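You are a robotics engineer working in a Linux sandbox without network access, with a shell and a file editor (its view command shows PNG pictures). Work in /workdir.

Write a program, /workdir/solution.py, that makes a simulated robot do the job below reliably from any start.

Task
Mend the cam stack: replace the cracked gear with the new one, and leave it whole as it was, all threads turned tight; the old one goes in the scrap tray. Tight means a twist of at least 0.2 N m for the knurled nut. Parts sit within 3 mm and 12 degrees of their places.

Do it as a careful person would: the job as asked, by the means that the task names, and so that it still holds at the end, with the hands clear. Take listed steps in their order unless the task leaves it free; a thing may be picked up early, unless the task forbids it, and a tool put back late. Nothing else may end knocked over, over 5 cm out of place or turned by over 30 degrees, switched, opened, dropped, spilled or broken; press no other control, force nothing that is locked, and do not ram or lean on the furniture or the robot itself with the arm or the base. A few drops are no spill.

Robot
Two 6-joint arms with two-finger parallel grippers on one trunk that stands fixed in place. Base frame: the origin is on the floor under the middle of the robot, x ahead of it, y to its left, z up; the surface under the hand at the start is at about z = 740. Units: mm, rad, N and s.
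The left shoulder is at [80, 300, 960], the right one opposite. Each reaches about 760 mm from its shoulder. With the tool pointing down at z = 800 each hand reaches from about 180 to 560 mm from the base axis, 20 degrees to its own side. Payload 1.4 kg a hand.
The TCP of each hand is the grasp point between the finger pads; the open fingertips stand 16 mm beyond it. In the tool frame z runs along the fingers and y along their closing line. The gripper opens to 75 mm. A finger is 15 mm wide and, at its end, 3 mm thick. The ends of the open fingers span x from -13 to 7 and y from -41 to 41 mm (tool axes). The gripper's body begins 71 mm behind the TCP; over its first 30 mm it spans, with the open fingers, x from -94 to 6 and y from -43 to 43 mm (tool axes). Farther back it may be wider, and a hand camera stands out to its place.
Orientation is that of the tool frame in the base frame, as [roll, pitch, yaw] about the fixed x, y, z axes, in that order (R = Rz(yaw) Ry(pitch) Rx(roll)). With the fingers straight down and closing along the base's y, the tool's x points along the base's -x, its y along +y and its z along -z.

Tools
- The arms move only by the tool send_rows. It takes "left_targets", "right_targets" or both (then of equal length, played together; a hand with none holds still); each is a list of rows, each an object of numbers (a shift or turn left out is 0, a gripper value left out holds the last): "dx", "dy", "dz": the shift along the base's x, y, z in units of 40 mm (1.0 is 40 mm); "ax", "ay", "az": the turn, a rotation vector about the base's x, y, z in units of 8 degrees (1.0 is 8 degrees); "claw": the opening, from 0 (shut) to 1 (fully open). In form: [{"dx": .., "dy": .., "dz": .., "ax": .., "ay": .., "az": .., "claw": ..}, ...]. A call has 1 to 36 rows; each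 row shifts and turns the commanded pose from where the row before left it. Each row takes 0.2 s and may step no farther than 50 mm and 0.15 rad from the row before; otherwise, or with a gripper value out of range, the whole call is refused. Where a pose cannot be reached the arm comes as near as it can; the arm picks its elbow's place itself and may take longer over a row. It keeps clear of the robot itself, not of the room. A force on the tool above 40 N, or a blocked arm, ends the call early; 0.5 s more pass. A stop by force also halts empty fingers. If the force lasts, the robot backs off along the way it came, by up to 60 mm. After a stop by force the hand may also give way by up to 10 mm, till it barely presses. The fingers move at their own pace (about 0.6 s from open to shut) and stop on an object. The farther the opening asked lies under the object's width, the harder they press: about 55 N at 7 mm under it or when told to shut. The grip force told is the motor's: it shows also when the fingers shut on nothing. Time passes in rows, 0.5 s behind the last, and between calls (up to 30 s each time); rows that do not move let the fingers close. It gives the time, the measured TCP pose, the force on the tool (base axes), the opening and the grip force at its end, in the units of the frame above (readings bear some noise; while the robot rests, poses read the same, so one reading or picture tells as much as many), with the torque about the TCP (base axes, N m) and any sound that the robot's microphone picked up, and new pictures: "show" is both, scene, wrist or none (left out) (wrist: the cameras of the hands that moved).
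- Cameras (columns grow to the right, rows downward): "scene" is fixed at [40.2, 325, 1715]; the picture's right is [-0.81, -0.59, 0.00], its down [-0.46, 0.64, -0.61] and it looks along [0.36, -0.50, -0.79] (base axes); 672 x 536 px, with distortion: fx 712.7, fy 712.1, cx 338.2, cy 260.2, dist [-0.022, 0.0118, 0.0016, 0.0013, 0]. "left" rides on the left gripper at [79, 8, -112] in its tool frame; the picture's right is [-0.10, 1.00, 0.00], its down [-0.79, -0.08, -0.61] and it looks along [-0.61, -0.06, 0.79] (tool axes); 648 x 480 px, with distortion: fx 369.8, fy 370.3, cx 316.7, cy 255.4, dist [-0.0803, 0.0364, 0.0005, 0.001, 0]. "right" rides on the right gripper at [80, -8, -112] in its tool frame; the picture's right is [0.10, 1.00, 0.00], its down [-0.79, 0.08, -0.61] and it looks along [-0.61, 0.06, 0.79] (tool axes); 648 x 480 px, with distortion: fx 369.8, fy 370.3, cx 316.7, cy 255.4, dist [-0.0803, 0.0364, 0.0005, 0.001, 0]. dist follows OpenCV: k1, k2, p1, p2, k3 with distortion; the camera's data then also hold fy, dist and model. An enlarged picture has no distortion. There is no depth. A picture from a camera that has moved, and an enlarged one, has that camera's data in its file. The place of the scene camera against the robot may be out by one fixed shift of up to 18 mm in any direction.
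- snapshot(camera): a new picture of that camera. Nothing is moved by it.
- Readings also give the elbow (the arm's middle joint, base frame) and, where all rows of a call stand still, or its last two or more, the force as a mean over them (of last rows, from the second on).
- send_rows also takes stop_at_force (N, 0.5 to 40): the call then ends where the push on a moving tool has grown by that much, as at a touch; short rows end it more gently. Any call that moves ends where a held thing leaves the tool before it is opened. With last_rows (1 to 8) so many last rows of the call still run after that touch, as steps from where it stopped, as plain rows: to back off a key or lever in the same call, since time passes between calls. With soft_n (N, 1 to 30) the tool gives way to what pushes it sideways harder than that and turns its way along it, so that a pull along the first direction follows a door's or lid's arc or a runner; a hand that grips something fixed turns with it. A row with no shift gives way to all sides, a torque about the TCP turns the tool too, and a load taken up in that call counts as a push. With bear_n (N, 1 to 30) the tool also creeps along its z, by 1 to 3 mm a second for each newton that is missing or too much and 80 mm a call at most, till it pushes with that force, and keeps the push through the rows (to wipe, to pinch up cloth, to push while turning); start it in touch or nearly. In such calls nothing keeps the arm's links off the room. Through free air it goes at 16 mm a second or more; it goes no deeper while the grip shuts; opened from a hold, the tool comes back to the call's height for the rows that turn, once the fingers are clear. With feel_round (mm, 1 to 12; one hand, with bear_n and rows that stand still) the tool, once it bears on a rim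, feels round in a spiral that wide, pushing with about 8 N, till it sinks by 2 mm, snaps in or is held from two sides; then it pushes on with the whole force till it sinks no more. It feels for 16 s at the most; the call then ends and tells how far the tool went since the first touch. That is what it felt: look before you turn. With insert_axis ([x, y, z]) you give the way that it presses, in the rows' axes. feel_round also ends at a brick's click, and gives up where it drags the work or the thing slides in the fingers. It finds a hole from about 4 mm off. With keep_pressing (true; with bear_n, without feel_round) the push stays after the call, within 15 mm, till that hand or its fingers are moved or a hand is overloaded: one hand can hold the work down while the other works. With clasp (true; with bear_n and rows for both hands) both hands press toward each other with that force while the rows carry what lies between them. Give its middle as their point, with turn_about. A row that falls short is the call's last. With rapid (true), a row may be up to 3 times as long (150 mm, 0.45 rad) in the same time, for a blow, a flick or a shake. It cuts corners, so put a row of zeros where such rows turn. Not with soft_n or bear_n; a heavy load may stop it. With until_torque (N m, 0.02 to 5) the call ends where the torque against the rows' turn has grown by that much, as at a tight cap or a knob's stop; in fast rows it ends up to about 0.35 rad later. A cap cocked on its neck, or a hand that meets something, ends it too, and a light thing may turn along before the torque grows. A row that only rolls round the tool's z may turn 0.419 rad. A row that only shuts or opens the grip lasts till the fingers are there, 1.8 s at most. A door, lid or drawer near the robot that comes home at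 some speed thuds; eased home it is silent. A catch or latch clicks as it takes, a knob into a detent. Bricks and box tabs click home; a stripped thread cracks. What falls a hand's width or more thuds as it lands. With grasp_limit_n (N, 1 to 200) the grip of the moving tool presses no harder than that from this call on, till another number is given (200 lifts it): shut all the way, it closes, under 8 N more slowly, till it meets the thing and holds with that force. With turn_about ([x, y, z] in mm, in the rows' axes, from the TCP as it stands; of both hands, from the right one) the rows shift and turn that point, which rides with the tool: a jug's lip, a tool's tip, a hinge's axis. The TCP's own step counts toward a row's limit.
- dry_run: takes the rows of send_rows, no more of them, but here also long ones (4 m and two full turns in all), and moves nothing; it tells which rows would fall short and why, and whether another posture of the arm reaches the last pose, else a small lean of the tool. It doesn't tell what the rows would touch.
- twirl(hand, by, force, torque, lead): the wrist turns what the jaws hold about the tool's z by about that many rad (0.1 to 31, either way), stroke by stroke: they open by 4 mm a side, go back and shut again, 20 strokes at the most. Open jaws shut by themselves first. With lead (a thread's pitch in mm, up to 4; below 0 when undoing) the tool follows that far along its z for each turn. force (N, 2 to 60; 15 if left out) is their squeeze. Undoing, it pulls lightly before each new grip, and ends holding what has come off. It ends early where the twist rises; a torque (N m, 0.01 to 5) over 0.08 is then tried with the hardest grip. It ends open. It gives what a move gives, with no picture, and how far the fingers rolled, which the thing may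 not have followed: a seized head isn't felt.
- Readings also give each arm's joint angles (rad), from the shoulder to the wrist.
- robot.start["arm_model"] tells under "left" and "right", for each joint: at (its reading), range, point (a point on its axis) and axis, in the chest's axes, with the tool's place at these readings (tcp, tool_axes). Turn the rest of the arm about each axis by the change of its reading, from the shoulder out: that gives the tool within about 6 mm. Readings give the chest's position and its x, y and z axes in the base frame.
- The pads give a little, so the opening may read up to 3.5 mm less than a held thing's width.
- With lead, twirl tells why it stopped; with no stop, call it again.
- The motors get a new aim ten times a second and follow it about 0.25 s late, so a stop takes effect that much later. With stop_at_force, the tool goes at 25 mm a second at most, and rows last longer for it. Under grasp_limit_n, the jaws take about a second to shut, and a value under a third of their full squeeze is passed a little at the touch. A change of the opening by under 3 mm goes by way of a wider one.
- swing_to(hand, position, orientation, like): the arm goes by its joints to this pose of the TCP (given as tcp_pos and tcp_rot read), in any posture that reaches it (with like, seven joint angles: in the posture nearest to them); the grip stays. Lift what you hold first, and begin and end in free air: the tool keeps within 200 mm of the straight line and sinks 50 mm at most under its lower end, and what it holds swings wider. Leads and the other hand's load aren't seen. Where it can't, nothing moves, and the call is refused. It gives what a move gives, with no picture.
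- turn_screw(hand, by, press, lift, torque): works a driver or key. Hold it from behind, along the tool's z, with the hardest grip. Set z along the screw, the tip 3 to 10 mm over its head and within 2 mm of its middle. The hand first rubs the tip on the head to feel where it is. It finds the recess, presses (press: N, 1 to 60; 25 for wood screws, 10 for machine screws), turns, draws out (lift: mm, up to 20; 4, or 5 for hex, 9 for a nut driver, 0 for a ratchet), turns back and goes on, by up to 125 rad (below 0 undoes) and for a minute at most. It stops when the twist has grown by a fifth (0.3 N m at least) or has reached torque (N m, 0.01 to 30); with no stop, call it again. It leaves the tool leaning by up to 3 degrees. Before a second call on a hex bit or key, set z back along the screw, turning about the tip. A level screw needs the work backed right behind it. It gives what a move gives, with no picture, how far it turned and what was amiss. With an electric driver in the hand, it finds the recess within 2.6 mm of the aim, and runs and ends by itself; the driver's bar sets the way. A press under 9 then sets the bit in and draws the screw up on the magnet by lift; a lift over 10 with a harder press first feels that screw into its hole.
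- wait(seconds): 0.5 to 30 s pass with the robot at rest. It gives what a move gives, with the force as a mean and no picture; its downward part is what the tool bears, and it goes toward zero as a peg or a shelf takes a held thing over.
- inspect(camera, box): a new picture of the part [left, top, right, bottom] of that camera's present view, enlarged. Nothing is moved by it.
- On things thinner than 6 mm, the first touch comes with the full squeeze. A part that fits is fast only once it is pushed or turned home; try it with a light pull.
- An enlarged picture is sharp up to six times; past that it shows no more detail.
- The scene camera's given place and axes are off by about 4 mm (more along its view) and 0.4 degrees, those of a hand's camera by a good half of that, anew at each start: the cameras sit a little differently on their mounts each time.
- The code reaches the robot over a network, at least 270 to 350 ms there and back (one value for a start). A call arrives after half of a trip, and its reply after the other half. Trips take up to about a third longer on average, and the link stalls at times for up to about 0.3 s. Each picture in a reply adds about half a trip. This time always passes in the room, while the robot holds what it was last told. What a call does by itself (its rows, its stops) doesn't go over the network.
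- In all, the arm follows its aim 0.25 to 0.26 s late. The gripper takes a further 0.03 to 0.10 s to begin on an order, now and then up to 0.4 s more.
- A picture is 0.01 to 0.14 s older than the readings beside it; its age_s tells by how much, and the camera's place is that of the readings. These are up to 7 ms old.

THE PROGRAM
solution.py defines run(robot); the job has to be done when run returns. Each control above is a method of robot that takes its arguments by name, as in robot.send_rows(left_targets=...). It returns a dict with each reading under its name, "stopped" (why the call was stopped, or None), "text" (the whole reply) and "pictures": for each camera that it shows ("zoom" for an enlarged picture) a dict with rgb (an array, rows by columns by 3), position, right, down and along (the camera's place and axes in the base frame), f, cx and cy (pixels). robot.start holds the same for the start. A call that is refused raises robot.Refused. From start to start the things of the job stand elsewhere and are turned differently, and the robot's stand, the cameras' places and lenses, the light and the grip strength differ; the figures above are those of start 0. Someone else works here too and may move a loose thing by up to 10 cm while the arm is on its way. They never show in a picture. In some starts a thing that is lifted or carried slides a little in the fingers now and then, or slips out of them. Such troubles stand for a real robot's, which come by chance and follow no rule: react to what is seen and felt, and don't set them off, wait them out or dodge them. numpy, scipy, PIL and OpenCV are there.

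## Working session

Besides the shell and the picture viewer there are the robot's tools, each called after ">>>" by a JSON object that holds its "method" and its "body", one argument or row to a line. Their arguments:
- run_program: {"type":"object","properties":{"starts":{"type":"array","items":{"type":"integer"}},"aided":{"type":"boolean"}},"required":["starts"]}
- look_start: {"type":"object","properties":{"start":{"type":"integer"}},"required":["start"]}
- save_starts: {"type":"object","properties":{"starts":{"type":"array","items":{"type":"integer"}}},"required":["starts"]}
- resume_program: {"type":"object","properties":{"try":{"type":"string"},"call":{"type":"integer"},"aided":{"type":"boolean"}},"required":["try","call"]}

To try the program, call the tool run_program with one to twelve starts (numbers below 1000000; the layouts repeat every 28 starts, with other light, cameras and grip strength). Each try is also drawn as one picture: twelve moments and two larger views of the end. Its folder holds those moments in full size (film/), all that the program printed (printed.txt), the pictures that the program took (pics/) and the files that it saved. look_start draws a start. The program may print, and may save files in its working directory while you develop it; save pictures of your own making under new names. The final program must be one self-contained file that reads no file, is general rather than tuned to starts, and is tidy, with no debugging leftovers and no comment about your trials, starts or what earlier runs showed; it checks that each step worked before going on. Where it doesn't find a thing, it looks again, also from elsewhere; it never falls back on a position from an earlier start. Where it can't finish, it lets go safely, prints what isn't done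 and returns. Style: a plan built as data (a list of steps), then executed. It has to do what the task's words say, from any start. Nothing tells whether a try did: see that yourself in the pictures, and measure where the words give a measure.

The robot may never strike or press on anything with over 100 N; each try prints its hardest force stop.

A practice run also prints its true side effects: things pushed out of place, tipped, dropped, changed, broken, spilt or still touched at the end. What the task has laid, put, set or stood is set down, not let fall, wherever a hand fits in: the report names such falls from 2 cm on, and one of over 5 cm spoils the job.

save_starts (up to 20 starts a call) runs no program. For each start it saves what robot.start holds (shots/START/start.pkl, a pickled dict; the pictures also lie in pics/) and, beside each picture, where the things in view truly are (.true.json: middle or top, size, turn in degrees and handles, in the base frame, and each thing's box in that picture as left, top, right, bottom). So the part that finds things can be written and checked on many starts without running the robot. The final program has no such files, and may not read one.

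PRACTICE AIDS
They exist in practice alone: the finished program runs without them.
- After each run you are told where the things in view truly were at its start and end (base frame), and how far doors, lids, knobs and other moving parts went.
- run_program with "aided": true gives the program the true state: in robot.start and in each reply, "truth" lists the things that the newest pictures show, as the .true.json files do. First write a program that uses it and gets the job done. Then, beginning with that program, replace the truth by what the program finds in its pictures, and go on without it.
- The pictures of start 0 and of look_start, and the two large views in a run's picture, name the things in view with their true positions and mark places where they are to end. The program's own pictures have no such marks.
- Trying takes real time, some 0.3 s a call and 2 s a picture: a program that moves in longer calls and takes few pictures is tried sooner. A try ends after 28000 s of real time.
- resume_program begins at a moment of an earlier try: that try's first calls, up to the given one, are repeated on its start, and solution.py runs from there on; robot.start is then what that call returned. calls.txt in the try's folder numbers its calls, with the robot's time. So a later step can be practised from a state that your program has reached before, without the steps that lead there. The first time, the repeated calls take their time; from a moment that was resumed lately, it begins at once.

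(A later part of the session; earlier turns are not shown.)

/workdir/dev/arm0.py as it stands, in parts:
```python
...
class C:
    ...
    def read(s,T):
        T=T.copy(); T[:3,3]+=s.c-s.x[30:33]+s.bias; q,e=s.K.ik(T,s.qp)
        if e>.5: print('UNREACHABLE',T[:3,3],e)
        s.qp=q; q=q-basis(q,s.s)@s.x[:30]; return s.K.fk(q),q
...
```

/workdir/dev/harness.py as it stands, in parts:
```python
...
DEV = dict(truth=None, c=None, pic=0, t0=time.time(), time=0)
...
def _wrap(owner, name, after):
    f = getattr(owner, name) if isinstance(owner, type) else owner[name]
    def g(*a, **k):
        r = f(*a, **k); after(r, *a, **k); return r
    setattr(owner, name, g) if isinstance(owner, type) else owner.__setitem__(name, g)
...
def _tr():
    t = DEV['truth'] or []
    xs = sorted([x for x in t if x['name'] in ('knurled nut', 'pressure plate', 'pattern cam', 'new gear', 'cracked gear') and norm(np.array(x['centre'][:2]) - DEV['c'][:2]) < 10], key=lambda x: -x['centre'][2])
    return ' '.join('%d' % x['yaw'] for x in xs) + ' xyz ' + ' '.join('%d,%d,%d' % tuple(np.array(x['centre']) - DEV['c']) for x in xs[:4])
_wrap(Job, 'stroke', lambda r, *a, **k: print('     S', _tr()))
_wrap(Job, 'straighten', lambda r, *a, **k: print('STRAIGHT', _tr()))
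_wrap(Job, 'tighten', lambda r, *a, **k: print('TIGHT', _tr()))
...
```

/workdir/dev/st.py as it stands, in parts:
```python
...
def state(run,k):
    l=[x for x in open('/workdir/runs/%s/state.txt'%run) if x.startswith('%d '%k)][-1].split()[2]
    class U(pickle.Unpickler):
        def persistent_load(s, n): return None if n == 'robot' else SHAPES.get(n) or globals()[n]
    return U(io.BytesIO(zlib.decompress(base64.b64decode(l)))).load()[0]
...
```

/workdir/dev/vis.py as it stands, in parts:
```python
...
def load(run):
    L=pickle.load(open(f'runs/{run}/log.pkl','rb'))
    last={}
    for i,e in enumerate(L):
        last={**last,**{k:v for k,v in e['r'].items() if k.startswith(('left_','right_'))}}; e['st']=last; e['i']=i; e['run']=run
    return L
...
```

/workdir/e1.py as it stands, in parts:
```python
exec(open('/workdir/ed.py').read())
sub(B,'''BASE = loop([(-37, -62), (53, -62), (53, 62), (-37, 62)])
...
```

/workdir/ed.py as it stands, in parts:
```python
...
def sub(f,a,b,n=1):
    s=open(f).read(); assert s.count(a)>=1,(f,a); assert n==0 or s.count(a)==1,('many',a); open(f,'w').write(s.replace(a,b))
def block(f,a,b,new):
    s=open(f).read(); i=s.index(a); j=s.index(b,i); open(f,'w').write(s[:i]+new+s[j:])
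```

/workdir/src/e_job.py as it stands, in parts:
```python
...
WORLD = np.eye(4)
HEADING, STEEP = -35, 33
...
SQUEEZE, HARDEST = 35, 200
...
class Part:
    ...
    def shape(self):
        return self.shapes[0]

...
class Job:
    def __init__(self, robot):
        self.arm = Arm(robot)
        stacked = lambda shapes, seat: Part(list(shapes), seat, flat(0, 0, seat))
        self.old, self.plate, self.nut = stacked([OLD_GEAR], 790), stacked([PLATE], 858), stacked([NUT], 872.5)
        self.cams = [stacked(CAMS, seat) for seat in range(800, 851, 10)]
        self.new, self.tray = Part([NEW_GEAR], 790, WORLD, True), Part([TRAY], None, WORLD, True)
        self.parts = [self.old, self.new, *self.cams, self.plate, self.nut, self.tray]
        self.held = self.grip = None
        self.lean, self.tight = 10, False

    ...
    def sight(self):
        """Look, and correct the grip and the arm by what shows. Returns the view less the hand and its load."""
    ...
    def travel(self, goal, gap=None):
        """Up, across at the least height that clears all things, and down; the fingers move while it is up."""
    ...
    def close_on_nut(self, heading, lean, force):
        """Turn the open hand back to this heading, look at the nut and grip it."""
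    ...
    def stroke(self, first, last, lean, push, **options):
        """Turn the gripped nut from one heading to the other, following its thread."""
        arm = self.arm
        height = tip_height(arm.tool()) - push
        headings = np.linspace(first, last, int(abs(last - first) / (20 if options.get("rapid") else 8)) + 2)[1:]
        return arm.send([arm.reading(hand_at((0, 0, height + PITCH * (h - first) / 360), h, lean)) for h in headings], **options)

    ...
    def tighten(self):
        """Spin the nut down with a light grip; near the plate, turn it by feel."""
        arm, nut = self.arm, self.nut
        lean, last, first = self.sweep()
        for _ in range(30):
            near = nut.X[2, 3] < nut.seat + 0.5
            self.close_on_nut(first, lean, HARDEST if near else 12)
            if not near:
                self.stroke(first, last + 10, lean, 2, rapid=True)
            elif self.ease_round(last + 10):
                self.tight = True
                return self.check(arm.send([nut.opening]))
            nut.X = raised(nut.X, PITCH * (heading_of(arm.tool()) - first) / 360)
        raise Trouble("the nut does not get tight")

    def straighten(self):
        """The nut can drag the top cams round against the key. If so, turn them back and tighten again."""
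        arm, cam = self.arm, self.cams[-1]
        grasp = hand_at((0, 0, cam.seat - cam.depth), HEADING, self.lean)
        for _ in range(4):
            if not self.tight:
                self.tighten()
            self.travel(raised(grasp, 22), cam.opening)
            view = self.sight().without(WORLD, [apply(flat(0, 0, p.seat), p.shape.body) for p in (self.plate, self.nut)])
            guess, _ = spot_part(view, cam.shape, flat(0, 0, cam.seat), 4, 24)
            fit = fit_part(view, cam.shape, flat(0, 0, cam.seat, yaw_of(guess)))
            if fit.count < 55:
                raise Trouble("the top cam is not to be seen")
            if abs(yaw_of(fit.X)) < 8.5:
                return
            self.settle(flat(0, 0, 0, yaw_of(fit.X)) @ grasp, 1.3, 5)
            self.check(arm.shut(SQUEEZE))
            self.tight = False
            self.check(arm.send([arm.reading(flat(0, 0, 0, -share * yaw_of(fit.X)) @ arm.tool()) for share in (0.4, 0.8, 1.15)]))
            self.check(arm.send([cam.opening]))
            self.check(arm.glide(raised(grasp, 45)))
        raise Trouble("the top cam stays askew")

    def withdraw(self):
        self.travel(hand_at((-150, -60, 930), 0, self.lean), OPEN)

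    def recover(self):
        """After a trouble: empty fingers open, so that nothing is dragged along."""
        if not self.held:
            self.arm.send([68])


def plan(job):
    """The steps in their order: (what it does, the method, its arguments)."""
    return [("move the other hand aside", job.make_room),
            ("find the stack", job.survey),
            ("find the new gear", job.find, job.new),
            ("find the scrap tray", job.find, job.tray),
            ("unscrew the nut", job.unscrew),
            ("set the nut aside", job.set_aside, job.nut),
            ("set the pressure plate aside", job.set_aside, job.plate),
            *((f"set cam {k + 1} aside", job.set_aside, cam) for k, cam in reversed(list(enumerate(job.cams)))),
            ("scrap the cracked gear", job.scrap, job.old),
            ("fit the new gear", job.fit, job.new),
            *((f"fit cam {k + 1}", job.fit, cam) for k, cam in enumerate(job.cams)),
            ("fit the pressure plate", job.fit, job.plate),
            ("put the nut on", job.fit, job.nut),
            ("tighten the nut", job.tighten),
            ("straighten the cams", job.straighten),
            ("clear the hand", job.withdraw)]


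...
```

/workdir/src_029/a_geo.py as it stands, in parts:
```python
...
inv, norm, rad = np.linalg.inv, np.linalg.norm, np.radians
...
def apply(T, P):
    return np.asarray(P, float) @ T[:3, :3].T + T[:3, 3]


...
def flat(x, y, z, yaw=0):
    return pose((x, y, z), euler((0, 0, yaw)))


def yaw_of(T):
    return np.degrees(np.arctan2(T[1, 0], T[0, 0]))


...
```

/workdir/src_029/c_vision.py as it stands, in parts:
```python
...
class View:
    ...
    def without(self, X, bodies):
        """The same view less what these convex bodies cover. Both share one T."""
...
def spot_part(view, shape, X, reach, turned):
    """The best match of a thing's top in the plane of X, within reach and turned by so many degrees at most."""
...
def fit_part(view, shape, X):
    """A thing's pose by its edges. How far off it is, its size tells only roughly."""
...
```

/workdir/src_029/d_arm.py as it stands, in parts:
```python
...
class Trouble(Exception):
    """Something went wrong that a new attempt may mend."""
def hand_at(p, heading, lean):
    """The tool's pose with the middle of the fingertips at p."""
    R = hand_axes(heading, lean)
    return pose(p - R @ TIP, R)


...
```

```bash
cd /workdir && cat src/c_vision.py
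```

```text
# ---------------------------------------------------------------- vision

MOUNT = pose((79.56, -7.77, -111.8), euler((-37.72, 0, 84.4)))
FINGER = np.array([(16, -6, 2.0), (12, -8.8, 2.58), (4, -16.21, 3.96), (-4, -21.5, 5.35), (-12, -26.7, 6.82),
                   (-28, -37, 13.44), (-44, -47, 20.07), (-64, -60, 29)])   # tool z, far edge x, thickness
FINGER_FRONT, UNDERSIDE, OPEN = 7.49, -63.8, 75.0
HAND_BODY = np.r_[box(np.linspace(-97, 12, 6), np.linspace(-50, 50, 5), [UNDERSIDE]),
                  box((-85, -37, 12), (-45, 0, 45), range(-100, -250, -35)),
                  box((35, 60), (-20, 5), (-110, -135)),
                  apply(MOUNT, box((-22, 0, 22), (-20, 0, 20), (-35, 5)))]


def greenness(rgb):
    r, g, b = np.moveaxis(np.log(rgb + 4), -1, 0)
    return g - (r + b) / 2


def likeness(rgb, colour, shine=0.65):
    """1 for that colour, even if lighter or darker by shine (a logarithm); toward 0 for others."""
    d = np.log((rgb + 10) / np.add(colour, 10))
    light = d.mean(-1)
    return np.exp(-((d - light[..., None]) ** 2).sum(-1) / 0.06 - (light / shine) ** 4)


def is_mat(rgb):
    return (abs(greenness(rgb) - greenness(MAT)) < 0.065) & (likeness(rgb, MAT, 0.9) > 0.1)


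def is_metal(rgb):
    return (abs(greenness(rgb) - 0.03) < 0.065) & (likeness(rgb, METAL) > 0.1)


def blurred(image, sigma):
    return cv2.GaussianBlur(image.astype(np.float32), (0, 0), sigma)


def colour_balance(rgb):
    """The gains that give the mat, the largest green thing in view, its own colour."""
    rgb = blurred(rgb, 2)
    green = np.where(rgb.mean(2) > 60, greenness(rgb), 0)
    counts, bins = np.histogram(green, np.arange(0.07, 0.35, 0.01))
    return MAT / rgb[abs(green - bins[np.argmax(counts)] - 0.005) < 0.02].mean(0)


def fingers(gap):
    """For each finger, its cuts from tip to root, each as four corners in the tool's frame."""
    return [[box((x, FINGER_FRONT), side * (gap / 2 + np.array([0, thick])), [z]) for z, x, thick in FINGER]
            for side in (-1, 1)]


class View:
    """A picture of the hand's camera. T is the camera's pose as far as it is known."""

    def __init__(self, picture, balance):
        self.f = np.array([picture["f"], picture["fy"]])
        self.middle = np.array([picture["cx"], picture["cy"]])
        self.dist = picture["dist"]
        axes = np.array([picture[k] for k in ("right", "down", "along")]).T
        self.T = pose(picture["position"], Rotation.from_matrix(axes).as_matrix())
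        self.rgb = blurred(picture["rgb"] * balance, 0.7)

    def pixels(self, X, P):
        C = apply(inv(self.T) @ X, P)
        x, y = np.moveaxis(C[..., :2] / np.maximum(C[..., 2:], 5), -1, 0)
        k1, k2, p1, p2, k3 = self.dist
        r = np.minimum(x * x + y * y, 2)
        g = 1 + r * (k1 + r * (k2 + r * k3))
        return self.middle + self.f * np.stack([x * g + 2 * p1 * x * y + p2 * (r + 2 * x * x),
                                                y * g + 2 * p2 * x * y + p1 * (r + 2 * y * y)], -1)

    def colours(self, uv):
        """NaN outside the picture and where it is hidden."""
        return cv2.remap(self.rgb, uv.astype(np.float32), None, cv2.INTER_LINEAR, borderValue=[np.nan] * 3)

    def eye(self, X):
        return apply(inv(X), self.T[:3, 3])

    def without(self, X, bodies):
        """The same view less what these convex bodies cover. Both share one T."""
        covered = np.zeros(self.rgb.shape[:2], np.uint8)
        for corners in bodies:
            cv2.fillConvexPoly(covered, cv2.convexHull(self.pixels(X, corners).round().astype(np.int32)), 1)
        view = copy(self)
        view.rgb = np.where(cv2.dilate(covered, np.ones((3, 3)))[..., None], np.float32("nan"), self.rgb)
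        return view

    def plan(self, X, reach, scale):
        """The plane z = 0 of X seen from above, columns along x and rows along y."""
        steps = np.arange(-round(reach * scale), round(reach * scale) + 1) / scale
        x, y = np.meshgrid(steps, steps)
        return self.colours(self.pixels(X, np.stack([x, y, 0 * x], -1)))


def any_edge(rgb):
    return norm(rgb[:, 2:] - rgb[:, :-2], axis=2) / (rgb[:, 1:-1].mean(2) + 30) / 1.25


def finger_edge(rgb):
    grey = rgb.mean(2)
    return (grey[:, 2:] - grey[:, :-2]) / 150 * (np.roll(grey, 6, 1)[:, 1:-1] < 90)


def base_edge(rgb):
    green = greenness(rgb)
    found = np.roll(is_metal(rgb), 7, 1) & np.roll(abs(green - greenness(MAT)) < 0.065, -7, 1)
    return 3 * (green[:, 2:] - green[:, :-2]) * cv2.dilate(found.astype(np.uint8), np.ones((1, 9)))[:, 1:-1]


def seek_edges(view, X, P, D, reach, strength):
    """Across each model edge, the place of the picture's edge: (shown, found, pixels, normals)."""
    uv = view.pixels(X, P)
    t = view.pixels(X, P + 0.1 * D) - uv
    normal = np.c_[-t[:, 1], t[:, 0]] / norm(t, axis=1)[:, None]
    s = np.arange(-reach - 4.5, reach + 4.6, 0.5)
    rgb = view.colours(uv[:, None] + normal[:, None] * s[:, None])
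    value, s = np.maximum(np.nan_to_num(strength(rgb)), 0), s[1:-1]
    peak = 8 + np.argmax((value * np.exp(-(s / reach) ** 2 / 2))[:, 8:-8], axis=1)
    window = peak[:, None] + np.arange(-4, 5)
    near = np.take_along_axis(value, window, 1)
    weight = np.maximum(near - near[:, 4:5] / 2, 1e-9)
    shown = ~np.isnan(rgb[:, len(s) // 2 - 4:len(s) // 2 + 7, 0]).any(1)
    found = (near[:, 4] > 0.03) & (near[:, 4] >= near[:, 3:6].max(1))
    found &= ~np.isnan(np.take_along_axis(rgb[..., 0], window + 1, 1)).any(1)
    return shown, found, uv + normal * ((weight * s[window]).sum(1) / weight.sum(1))[:, None], normal


@dataclass
class Fit:
    """A pose that was measured, the covariance of a nudge to it, and how well the edges bear it out."""
    X: np.ndarray
    cov: np.ndarray
    count: int
    share: float


def fit_edges(view, X0, edges, strength, reaches, spread):
    """Move a model's edges onto the picture's. They may all be off to one side by a hair."""
    eye = view.eye(X0)
    scale = view.f[0] / norm(edges(eye)[0] - eye, axis=1).mean()
    spread = np.r_[spread, 0.1]
    x = np.zeros(7)
    for reach in reaches:
        P, D = edges(view.eye(nudged(X0, x[:6])))
        reach = max(2.0, reach * scale)
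        shown, found, uv, normal = seek_edges(view, nudged(X0, x[:6]), P, D, reach, strength)

        def misses(x):
            return ((view.pixels(nudged(X0, x[:6]), P[found]) - uv[found]) * normal[found]).sum(1) + x[6] * scale

        J = jacobian(misses, x, spread / 1000)
        for _ in range(5):
            miss = misses(x)
            weight = 1 / (1 + (4 * miss / reach) ** 2) / max(1, 0.35 * scale) ** 2
            H = J.T * weight @ J + np.diag(spread ** -2)
            x = x - np.linalg.solve(H, J.T * weight @ miss + x / spread ** 2)
    good = abs(misses(x)) < max(1, 0.3 * scale)
    looked_for = (shown & found).sum() + (shown & ~found).sum() / 2
    return Fit(nudged(X0, x[:6]), inv(H)[:6, :6], good.sum(), (good & shown[found]).sum() / max(looked_for, 1))


def fit_mount(view):
    """The camera's pose on the gripper, from the outlines of the wide open fingers."""
    z, far, thick = FINGER[1:-1].T
    lines = []
    for side in (-1, 1):
        lines.append(np.c_[0 * z + FINGER_FRONT, side * (OPEN / 2 + thick), z][::-side])
        lines.append(np.c_[far, 0 * z + side * OPEN / 2, z][:5][::side])
    P, D = (np.concatenate(column) for column in zip(*(sampled(apply(inv(MOUNT), line), 1.5) for line in lines)))
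    fit = fit_edges(view, view.T, lambda eye: (P, D), finger_edge, (5, 3, 2, 1, 1), [2.5] * 3 + [0.004] * 3)
    return MOUNT @ inv(fit.X) @ view.T


def base_edges(eye):
    """The outline of the base plate, whose edges are rounded by 2 mm."""
    P, D = sampled(closed(BASE), 2.0)
    straight = norm(P[:, None] - BASE, axis=2).min(1) > 4.5
    P, D = P[straight], D[straight]
    out = np.cross(D, (0, 0, 1))
    axis = P - 2 * out - (0, 0, 2)
    side = np.cross(D, eye - axis)
    side /= norm(side, axis=1)[:, None]
    return axis + 2 * np.where(side[:, 2:] > 0, side, out), D


def fit_base(view, X, reaches=(4, 2.5, 1.5, 1.5)):
    return fit_edges(view, X, base_edges, base_edge, reaches, [15] * 3 + [0.08] * 3)


def drawn(lines, half, scale):
    """An image of filled lines, each given with its grey, around the origin."""
    image = np.zeros((2 * half + 1, 2 * half + 1), np.uint8)
    for line, grey in lines:
        cv2.fillPoly(image, [np.int32((line[:, :2] * scale + half) * 16)], grey, cv2.LINE_AA, 4)
    return image.astype(np.float32)


def shows(rgb):
    return ~np.isnan(rgb[..., 0])


def summed(image, kernel):
    return cv2.filter2D(image.astype(np.float32), -1, kernel.astype(np.float32), borderType=cv2.BORDER_CONSTANT)


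def mean_over(values, shown, kernel, least=0.4):
    """At each place, the mean of the values that show under the kernel."""
    return summed(np.where(shown, values, 0), kernel) / np.maximum(summed(shown, kernel), least * kernel.sum())


def peak_of(score, scale):
    row, column = np.unravel_index(np.argmax(score), score.shape)
    return score[row, column], *(np.array([column, row]) - len(score) // 2) / scale


def spot_base(view, X, reach):
    """The grey plate on the mat with the many-coloured stack over it, anywhere within reach of X."""
    low, high = (view.plan(X @ flat(0, 0, z), reach + 70, 0.5) for z in (0, 70))
    inside, around = (drawn([(BASE + by * np.sign(BASE), grey) for by, grey in zip(band, (1, 0))], 45, 0.5)
                      for band in ((-2, -22), (16, 4)))
    score = mean_over(is_metal(low), shows(low), inside, 0.6) * mean_over(is_mat(low), shows(low), around, 0.6) ** 2
    score *= blurred(np.where(shows(high), ~is_mat(high) & ~is_metal(high), 0.5), 4)
    score, x, y = peak_of(score, 0.5)
    return X @ flat(x, y, 0), score


def is_free(view, X, radius):
    """Whether nothing but mat shows within radius of X."""
    rgb = view.plan(X, radius, 1)
    disc = (drawn([(circle(radius), 1)], radius, 1) > 0) & shows(rgb)
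    return disc.sum() > radius ** 2 and is_mat(rgb)[disc].mean() > 0.97


def grain(image, floor):
    """The direction of edges as two channels of the doubled angle, with strengths up to 1."""
    gx, gy = (np.atleast_3d(cv2.Sobel(image, -1, *d, scale=1 / 8)) for d in ((1, 0), (0, 1)))
    total = (gx * gx + gy * gy).sum(2) + floor ** 2
    return (gx * gx - gy * gy).sum(2) / total, 2 * (gx * gy).sum(2) / total


def edge_field(rgb):
    return np.array(grain(blurred(np.log(rgb + 30), 0.8), 0.012))


def edge_match(field, drawing, floor=40):
    """At each place, how well the picture's edges run along those of the drawing."""
    model = grain(blurred(drawing, 0.8), floor)
    weight = np.hypot(*model)
    match = sum(map(summed, np.nan_to_num(field), model))
    return match / np.maximum(summed(~np.isnan(field[0]), weight), weight.sum() / 2)


def spot_part(view, shape, X, reach, turned):
    """The best match of a thing's top in the plane of X, within reach and turned by so many degrees at most."""
    eye = view.eye(X)
    scale = np.clip(0.8 * view.f[0] / norm(eye), 1, 3) if reach < 40 else 1.0
    wall = shape.wall if reach < 40 and shape is TRAY else 0
    half = round((shape.radius + wall + 3) * scale)
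    rgb = view.plan(X, reach + half / scale, scale)
    face = drawn([(0.9 * shape.rim, 1), *((1.2 * mark, 0) for mark in shape.marks)], half, scale)
    colour = np.sqrt(mean_over(likeness(rgb, shape.colour, shape.shine), shows(rgb), face).clip(0))
    field = edge_field(rgb)
    turned = min(turned, shape.period / 2)
    step = shape.yaw_step if reach < 40 else 12
    best = (0, 0, 0, 0)
    for yaw in np.arange(-(turned // step), turned // step + 1) * step:
        rim, *marks = (apply(flat(0, 0, 0, yaw), line) for line in (shape.rim, *shape.marks))
        lines = [(rim + (eye - rim) * wall / (eye[2] + wall), 127), (rim, 255), *((mark, 0) for mark in marks)]
        score = edge_match(field, drawn(lines, half, scale)) * colour
        best = max(best, (*peak_of(score[half:-half, half:-half], scale), yaw))
    return X @ flat(best[1], best[2], 0, best[3]), best[0]


def brass(rgb):
    """The nut's colour, or the glare of a lamp on it."""
    return (likeness(rgb, NUT.colour, NUT.shine) > 0.1) | ((rgb[..., 0] > 180) & (rgb[..., 0] > rgb[..., 1]))


def spot_nut(view, X, reach):
    """A brass thing of the nut's size, however it lies, within reach of X."""
    rgb = view.plan(X, reach + 28, 1)
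    inside, around = drawn([(circle(9), 1)], 28, 1), drawn([(circle(27), 1), (circle(21), 0)], 28, 1)
    colour = brass(rgb)
    score = mean_over(colour, shows(rgb), inside, 0.6) * mean_over(~colour, shows(rgb), around) ** 4
    score, x, y = peak_of(blurred(score, 2), 1)
    return X @ flat(x, y, 0), score


def nut_drawing(X, eye, half, scale):
    """The nut at X as it shows from the eye in the plane z = 0, painted from back to front."""
    def cover(*rings):
        P = apply(X, np.concatenate(rings))
        return cv2.convexHull(np.float32(eye + (P - eye) * eye[2] / (eye[2] - P[:, 2:]))[:, :2].copy())[:, 0]

    top, neck = (closed(circle(12.6, z, 40)) for z in (0, -NUT.wall))
    root, foot = (circle(HUB, z) for z in (-NUT.wall, -NUT.height))
    view = apply(inv(X), eye)
    hub = (cover(root, foot), 90)
    knurl = [(cover(top[k:k + 2], neck[k:k + 2]), 200 if k % 2 else 130) for k in np.argsort(top[:-1] @ view)]
    if view[2] > 0:
        return drawn([hub, *knurl, (cover(top), 255), (cover(circle(4.25)), 60)], half, scale)
    hole = circle(4.25, -NUT.height)
    return drawn([*knurl, (cover(neck), 255), hub, (cover(foot), 200), (cover(hole), 60)], half, scale)


def lies_of_nut(view, X, reach=16):
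    """(score, pose) for each way in which the nut may lie near X: upright, on its face, askew or on its side."""
    X, scale, half = flat(*X[:2, 3], TABLE + 10), 2, 72
    eye, rgb = view.eye(X), view.plan(X, reach + half / scale, scale)
    field, shown, colour = edge_field(rgb), shows(rgb), brass(rgb)
    lies = []
    for tilt, yaw in [(0, 0), (180, 0), *((tilt, yaw) for tilt in (47, 90) for yaw in range(0, 360, 15))]:
        Y = pose(R=euler((0, tilt, yaw))) @ flat(0, 0, NUT.wall / 2)
        Y[2, 3] -= apply(Y, NUT_BODY)[:, 2].min() + 10
        drawing = nut_drawing(Y, eye, half, scale)
        inside = np.uint8(drawing > 30)
        around = cv2.dilate(inside, np.ones((13, 13))) - inside
        outline = mean_over(colour, shown, inside, 0.7) * mean_over(~colour, shown, around)
        score = outline ** 3 * edge_match(field, drawing, 10)
        score, x, y = peak_of(score[half:-half, half:-half], scale)
        lies.append((score, X @ flat(x, y, 0) @ Y))
    return lies


def fit_part(view, shape, X):
    """A thing's pose by its edges. How far off it is, its size tells only roughly."""
    fit = fit_edges(view, X, shape.edges, any_edge, (1.2, 0.8, 0.5), [8, 8, 8, 0.15, 0.15, 0.2])
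    eye = view.eye(fit.X)
    doubt = 0.4 * norm(eye) / view.f[0] * eye / shape.radius
    fit.cov[:3, :3] += np.outer(doubt, doubt)
    return fit


def blend(X, spread, fit, loose):
    """X, known to within spread, corrected by a fit. A fit far off means that a loose thing has shifted."""
    d, P = offset(X, fit.X), np.diag(np.square(spread))
    if loose and d @ np.linalg.solve(P + 2 * fit.cov, d) > 18:
        P = P + np.diag([5, 5, 5, 0.15, 0.15, 0]) ** 2
    return nudged(X, P @ np.linalg.solve(P + 2 * fit.cov, d))
```

```bash
cd /workdir && cat > tmp/q5.py <<'E'
import pickle,sys,glob,numpy as np,re
for d in sorted(glob.glob('/workdir/runs/01[4-8]_*')+glob.glob('/workdir/runs/02[25]_*')+glob.glob('/workdir/runs/03[0-9]_*')):
    try: L=pickle.load(open(d+'/log.pkl','rb'))
    except Exception: continue
    try: st=[(int(l.split()[1]),int(l.split()[0])) for l in open(d+'/state.txt')]
    except Exception: st=[]
    last={}
    for i,e in enumerate(L):
        t=e['r'].get('truth') or []
        for x in t:
            if x['name'] in('new gear','cracked gear','pressure plate','knurled nut','scrap'):
                c=np.array(x.get('centre',x.get('top')))
                if x['name'] in last:
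                    j,p=last[x['name']]
                    if c[2]<756 and p[2]<756 and np.linalg.norm(c-p)>12:
                        k=max([s for n,s in st if n<=i],default=-1); k0=max([s for n,s in st if n<=j],default=-1)
                        print(d[-12:],x['name'],'steps',k0,k,'calls',j,i,p,c)
                last[x['name']]=(i,c)
E
python3 tmp/q5.py
```

```text
/018_start55 new gear steps 13 13 calls 234 235 [417.  -6. 748.] [513. -29. 748.]
/022_start64 new gear steps 14 14 calls 254 255 [420. 129. 748.] [475.  87. 748.]
025_start107 knurled nut steps 21 21 calls 440 441 [ 392. -189.  747.] [ 350. -256.  747.]
025_start107 knurled nut steps 21 21 calls 441 442 [ 350. -256.  747.] [ 343. -268.  747.]
/025_start89 new gear steps 14 14 calls 241 242 [316.  49. 748.] [365. 113. 748.]
s/030_start7 pressure plate steps -1 -1 calls 176 177 [ 346. -191.  744.] [ 321. -139.  744.]
s/030_start7 pressure plate steps -1 -1 calls 177 178 [ 321. -139.  744.] [ 307. -108.  744.]
```

```bash
cd /workdir && python3 - <<'E'
exec(open('/workdir/ed.py').read())
block(J,'    def straighten(self):','    def withdraw(self):','''    def check_stack(self):
        """A nut that has dragged the plate round does not hold, and it leaves the top cams askew."""
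        cam = self.cams[-1]
        self.travel(hand_at((0, 0, cam.seat + 17), HEADING, self.lean), cam.opening)
        view = self.sight().without(WORLD, [apply(flat(0, 0, p.seat), p.shape.body) for p in (self.plate, self.nut)])
        guess, _ = spot_part(view, cam.shape, flat(0, 0, cam.seat), 4, 24)
        fit = fit_part(view, cam.shape, flat(0, 0, cam.seat, yaw_of(guess)))
        if fit.count < 55:
            raise Trouble("the top cam is not to be seen")
        self.askew = abs(yaw_of(fit.X)) > 8.5

''')
sub(J,'self.lean, self.tight = 10, False','self.lean, self.askew = 10, False')
sub(J,'''                self.tight = True
''','')
s=open(J).read()
s=s[:s.index('def plan(job):')]+'''def strip(job):
    return [("unscrew the nut", job.unscrew),
            ("set the nut aside", job.set_aside, job.nut),
            ("set the pressure plate aside", job.set_aside, job.plate),
            *((f"set cam {k + 1} aside", job.set_aside, cam) for k, cam in reversed(list(enumerate(job.cams))))]


def build(job):
    return [*((f"fit cam {k + 1}", job.fit, cam) for k, cam in enumerate(job.cams)),
            ("fit the pressure plate", job.fit, job.plate),
            ("put the nut on", job.fit, job.nut),
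            ("tighten the nut", job.tighten),
            ("check the stack", job.check_stack)]


def plan(job):
    """The steps in their order: (what it does, the method, its arguments)."""
    return [("move the other hand aside", job.make_room),
            ("find the stack", job.survey),
            ("find the new gear", job.find, job.new),
            ("find the scrap tray", job.find, job.tray),
            *strip(job),
            ("scrap the cracked gear", job.scrap, job.old),
            ("fit the new gear", job.fit, job.new),
            *build(job)]


def attempt(job, name, step, *arguments):
    for _ in range(8):
        try:
            step(*arguments)
            return True
        except Trouble as trouble:
            print(f"{name}: {trouble}")
            job.recover()
    return False


def execute(job, steps):
    """Do the steps in their order. Returns the names of those that are not done."""
    for k, step in enumerate(steps):
        if not attempt(job, *step):
            return [name for name, *_ in steps[k:]]
    return []


def run(robot):
    job = Job(robot)
    undone = execute(job, plan(job))
    for _ in range(2):
        if job.askew and not undone:
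            print("The cams were dragged askew, so the stack is built anew.")
            undone = execute(job, strip(job) + build(job))
    if job.held:
        attempt(job, "let go", job.park)
    attempt(job, "clear the hand", job.withdraw)
    if undone or job.askew:
        print("Not done:", "; ".join(undone or ["set the cams straight under a tight nut"]))
    else:
        print("The cam stack is mended.")
'''
open(J,'w').write(s)
H='/workdir/dev/harness.py'
sub(H,"_wrap(Job, 'straighten', lambda r, *a, **k: print('STRAIGHT', _tr()))","_wrap(Job, 'check_stack', lambda r, job: print('CHECK', job.askew, '%.1f' % yaw_of(DEV['fit'].X), _tr()))")
E
cat > dev/extra.py <<'E'
_tighten = Job.tighten
def tighten(job):
    _tighten(job)
    if not DEV.get('forced'):
        DEV['forced'] = True
        job.close_on_nut(0, 8, HARDEST); job.stroke(0, 40, 8, 0); print('FORCED', _tr()); _tighten(job)
Job.tighten = tighten
_run0 = _run
def _run(robot):
    global plan
    if int(robot.start['right_tcp_pos'][0] * 10 + robot.start['right_tcp_pos'][1] * 10) % 3: DEV['forced'] = True
    _run0(robot)
E
./mk.sh 99; grep -n "sight_top" src/e_job.py
```

```text
478:            self.sight_top(self.sight())
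485:    def sight_top(self, view):
```

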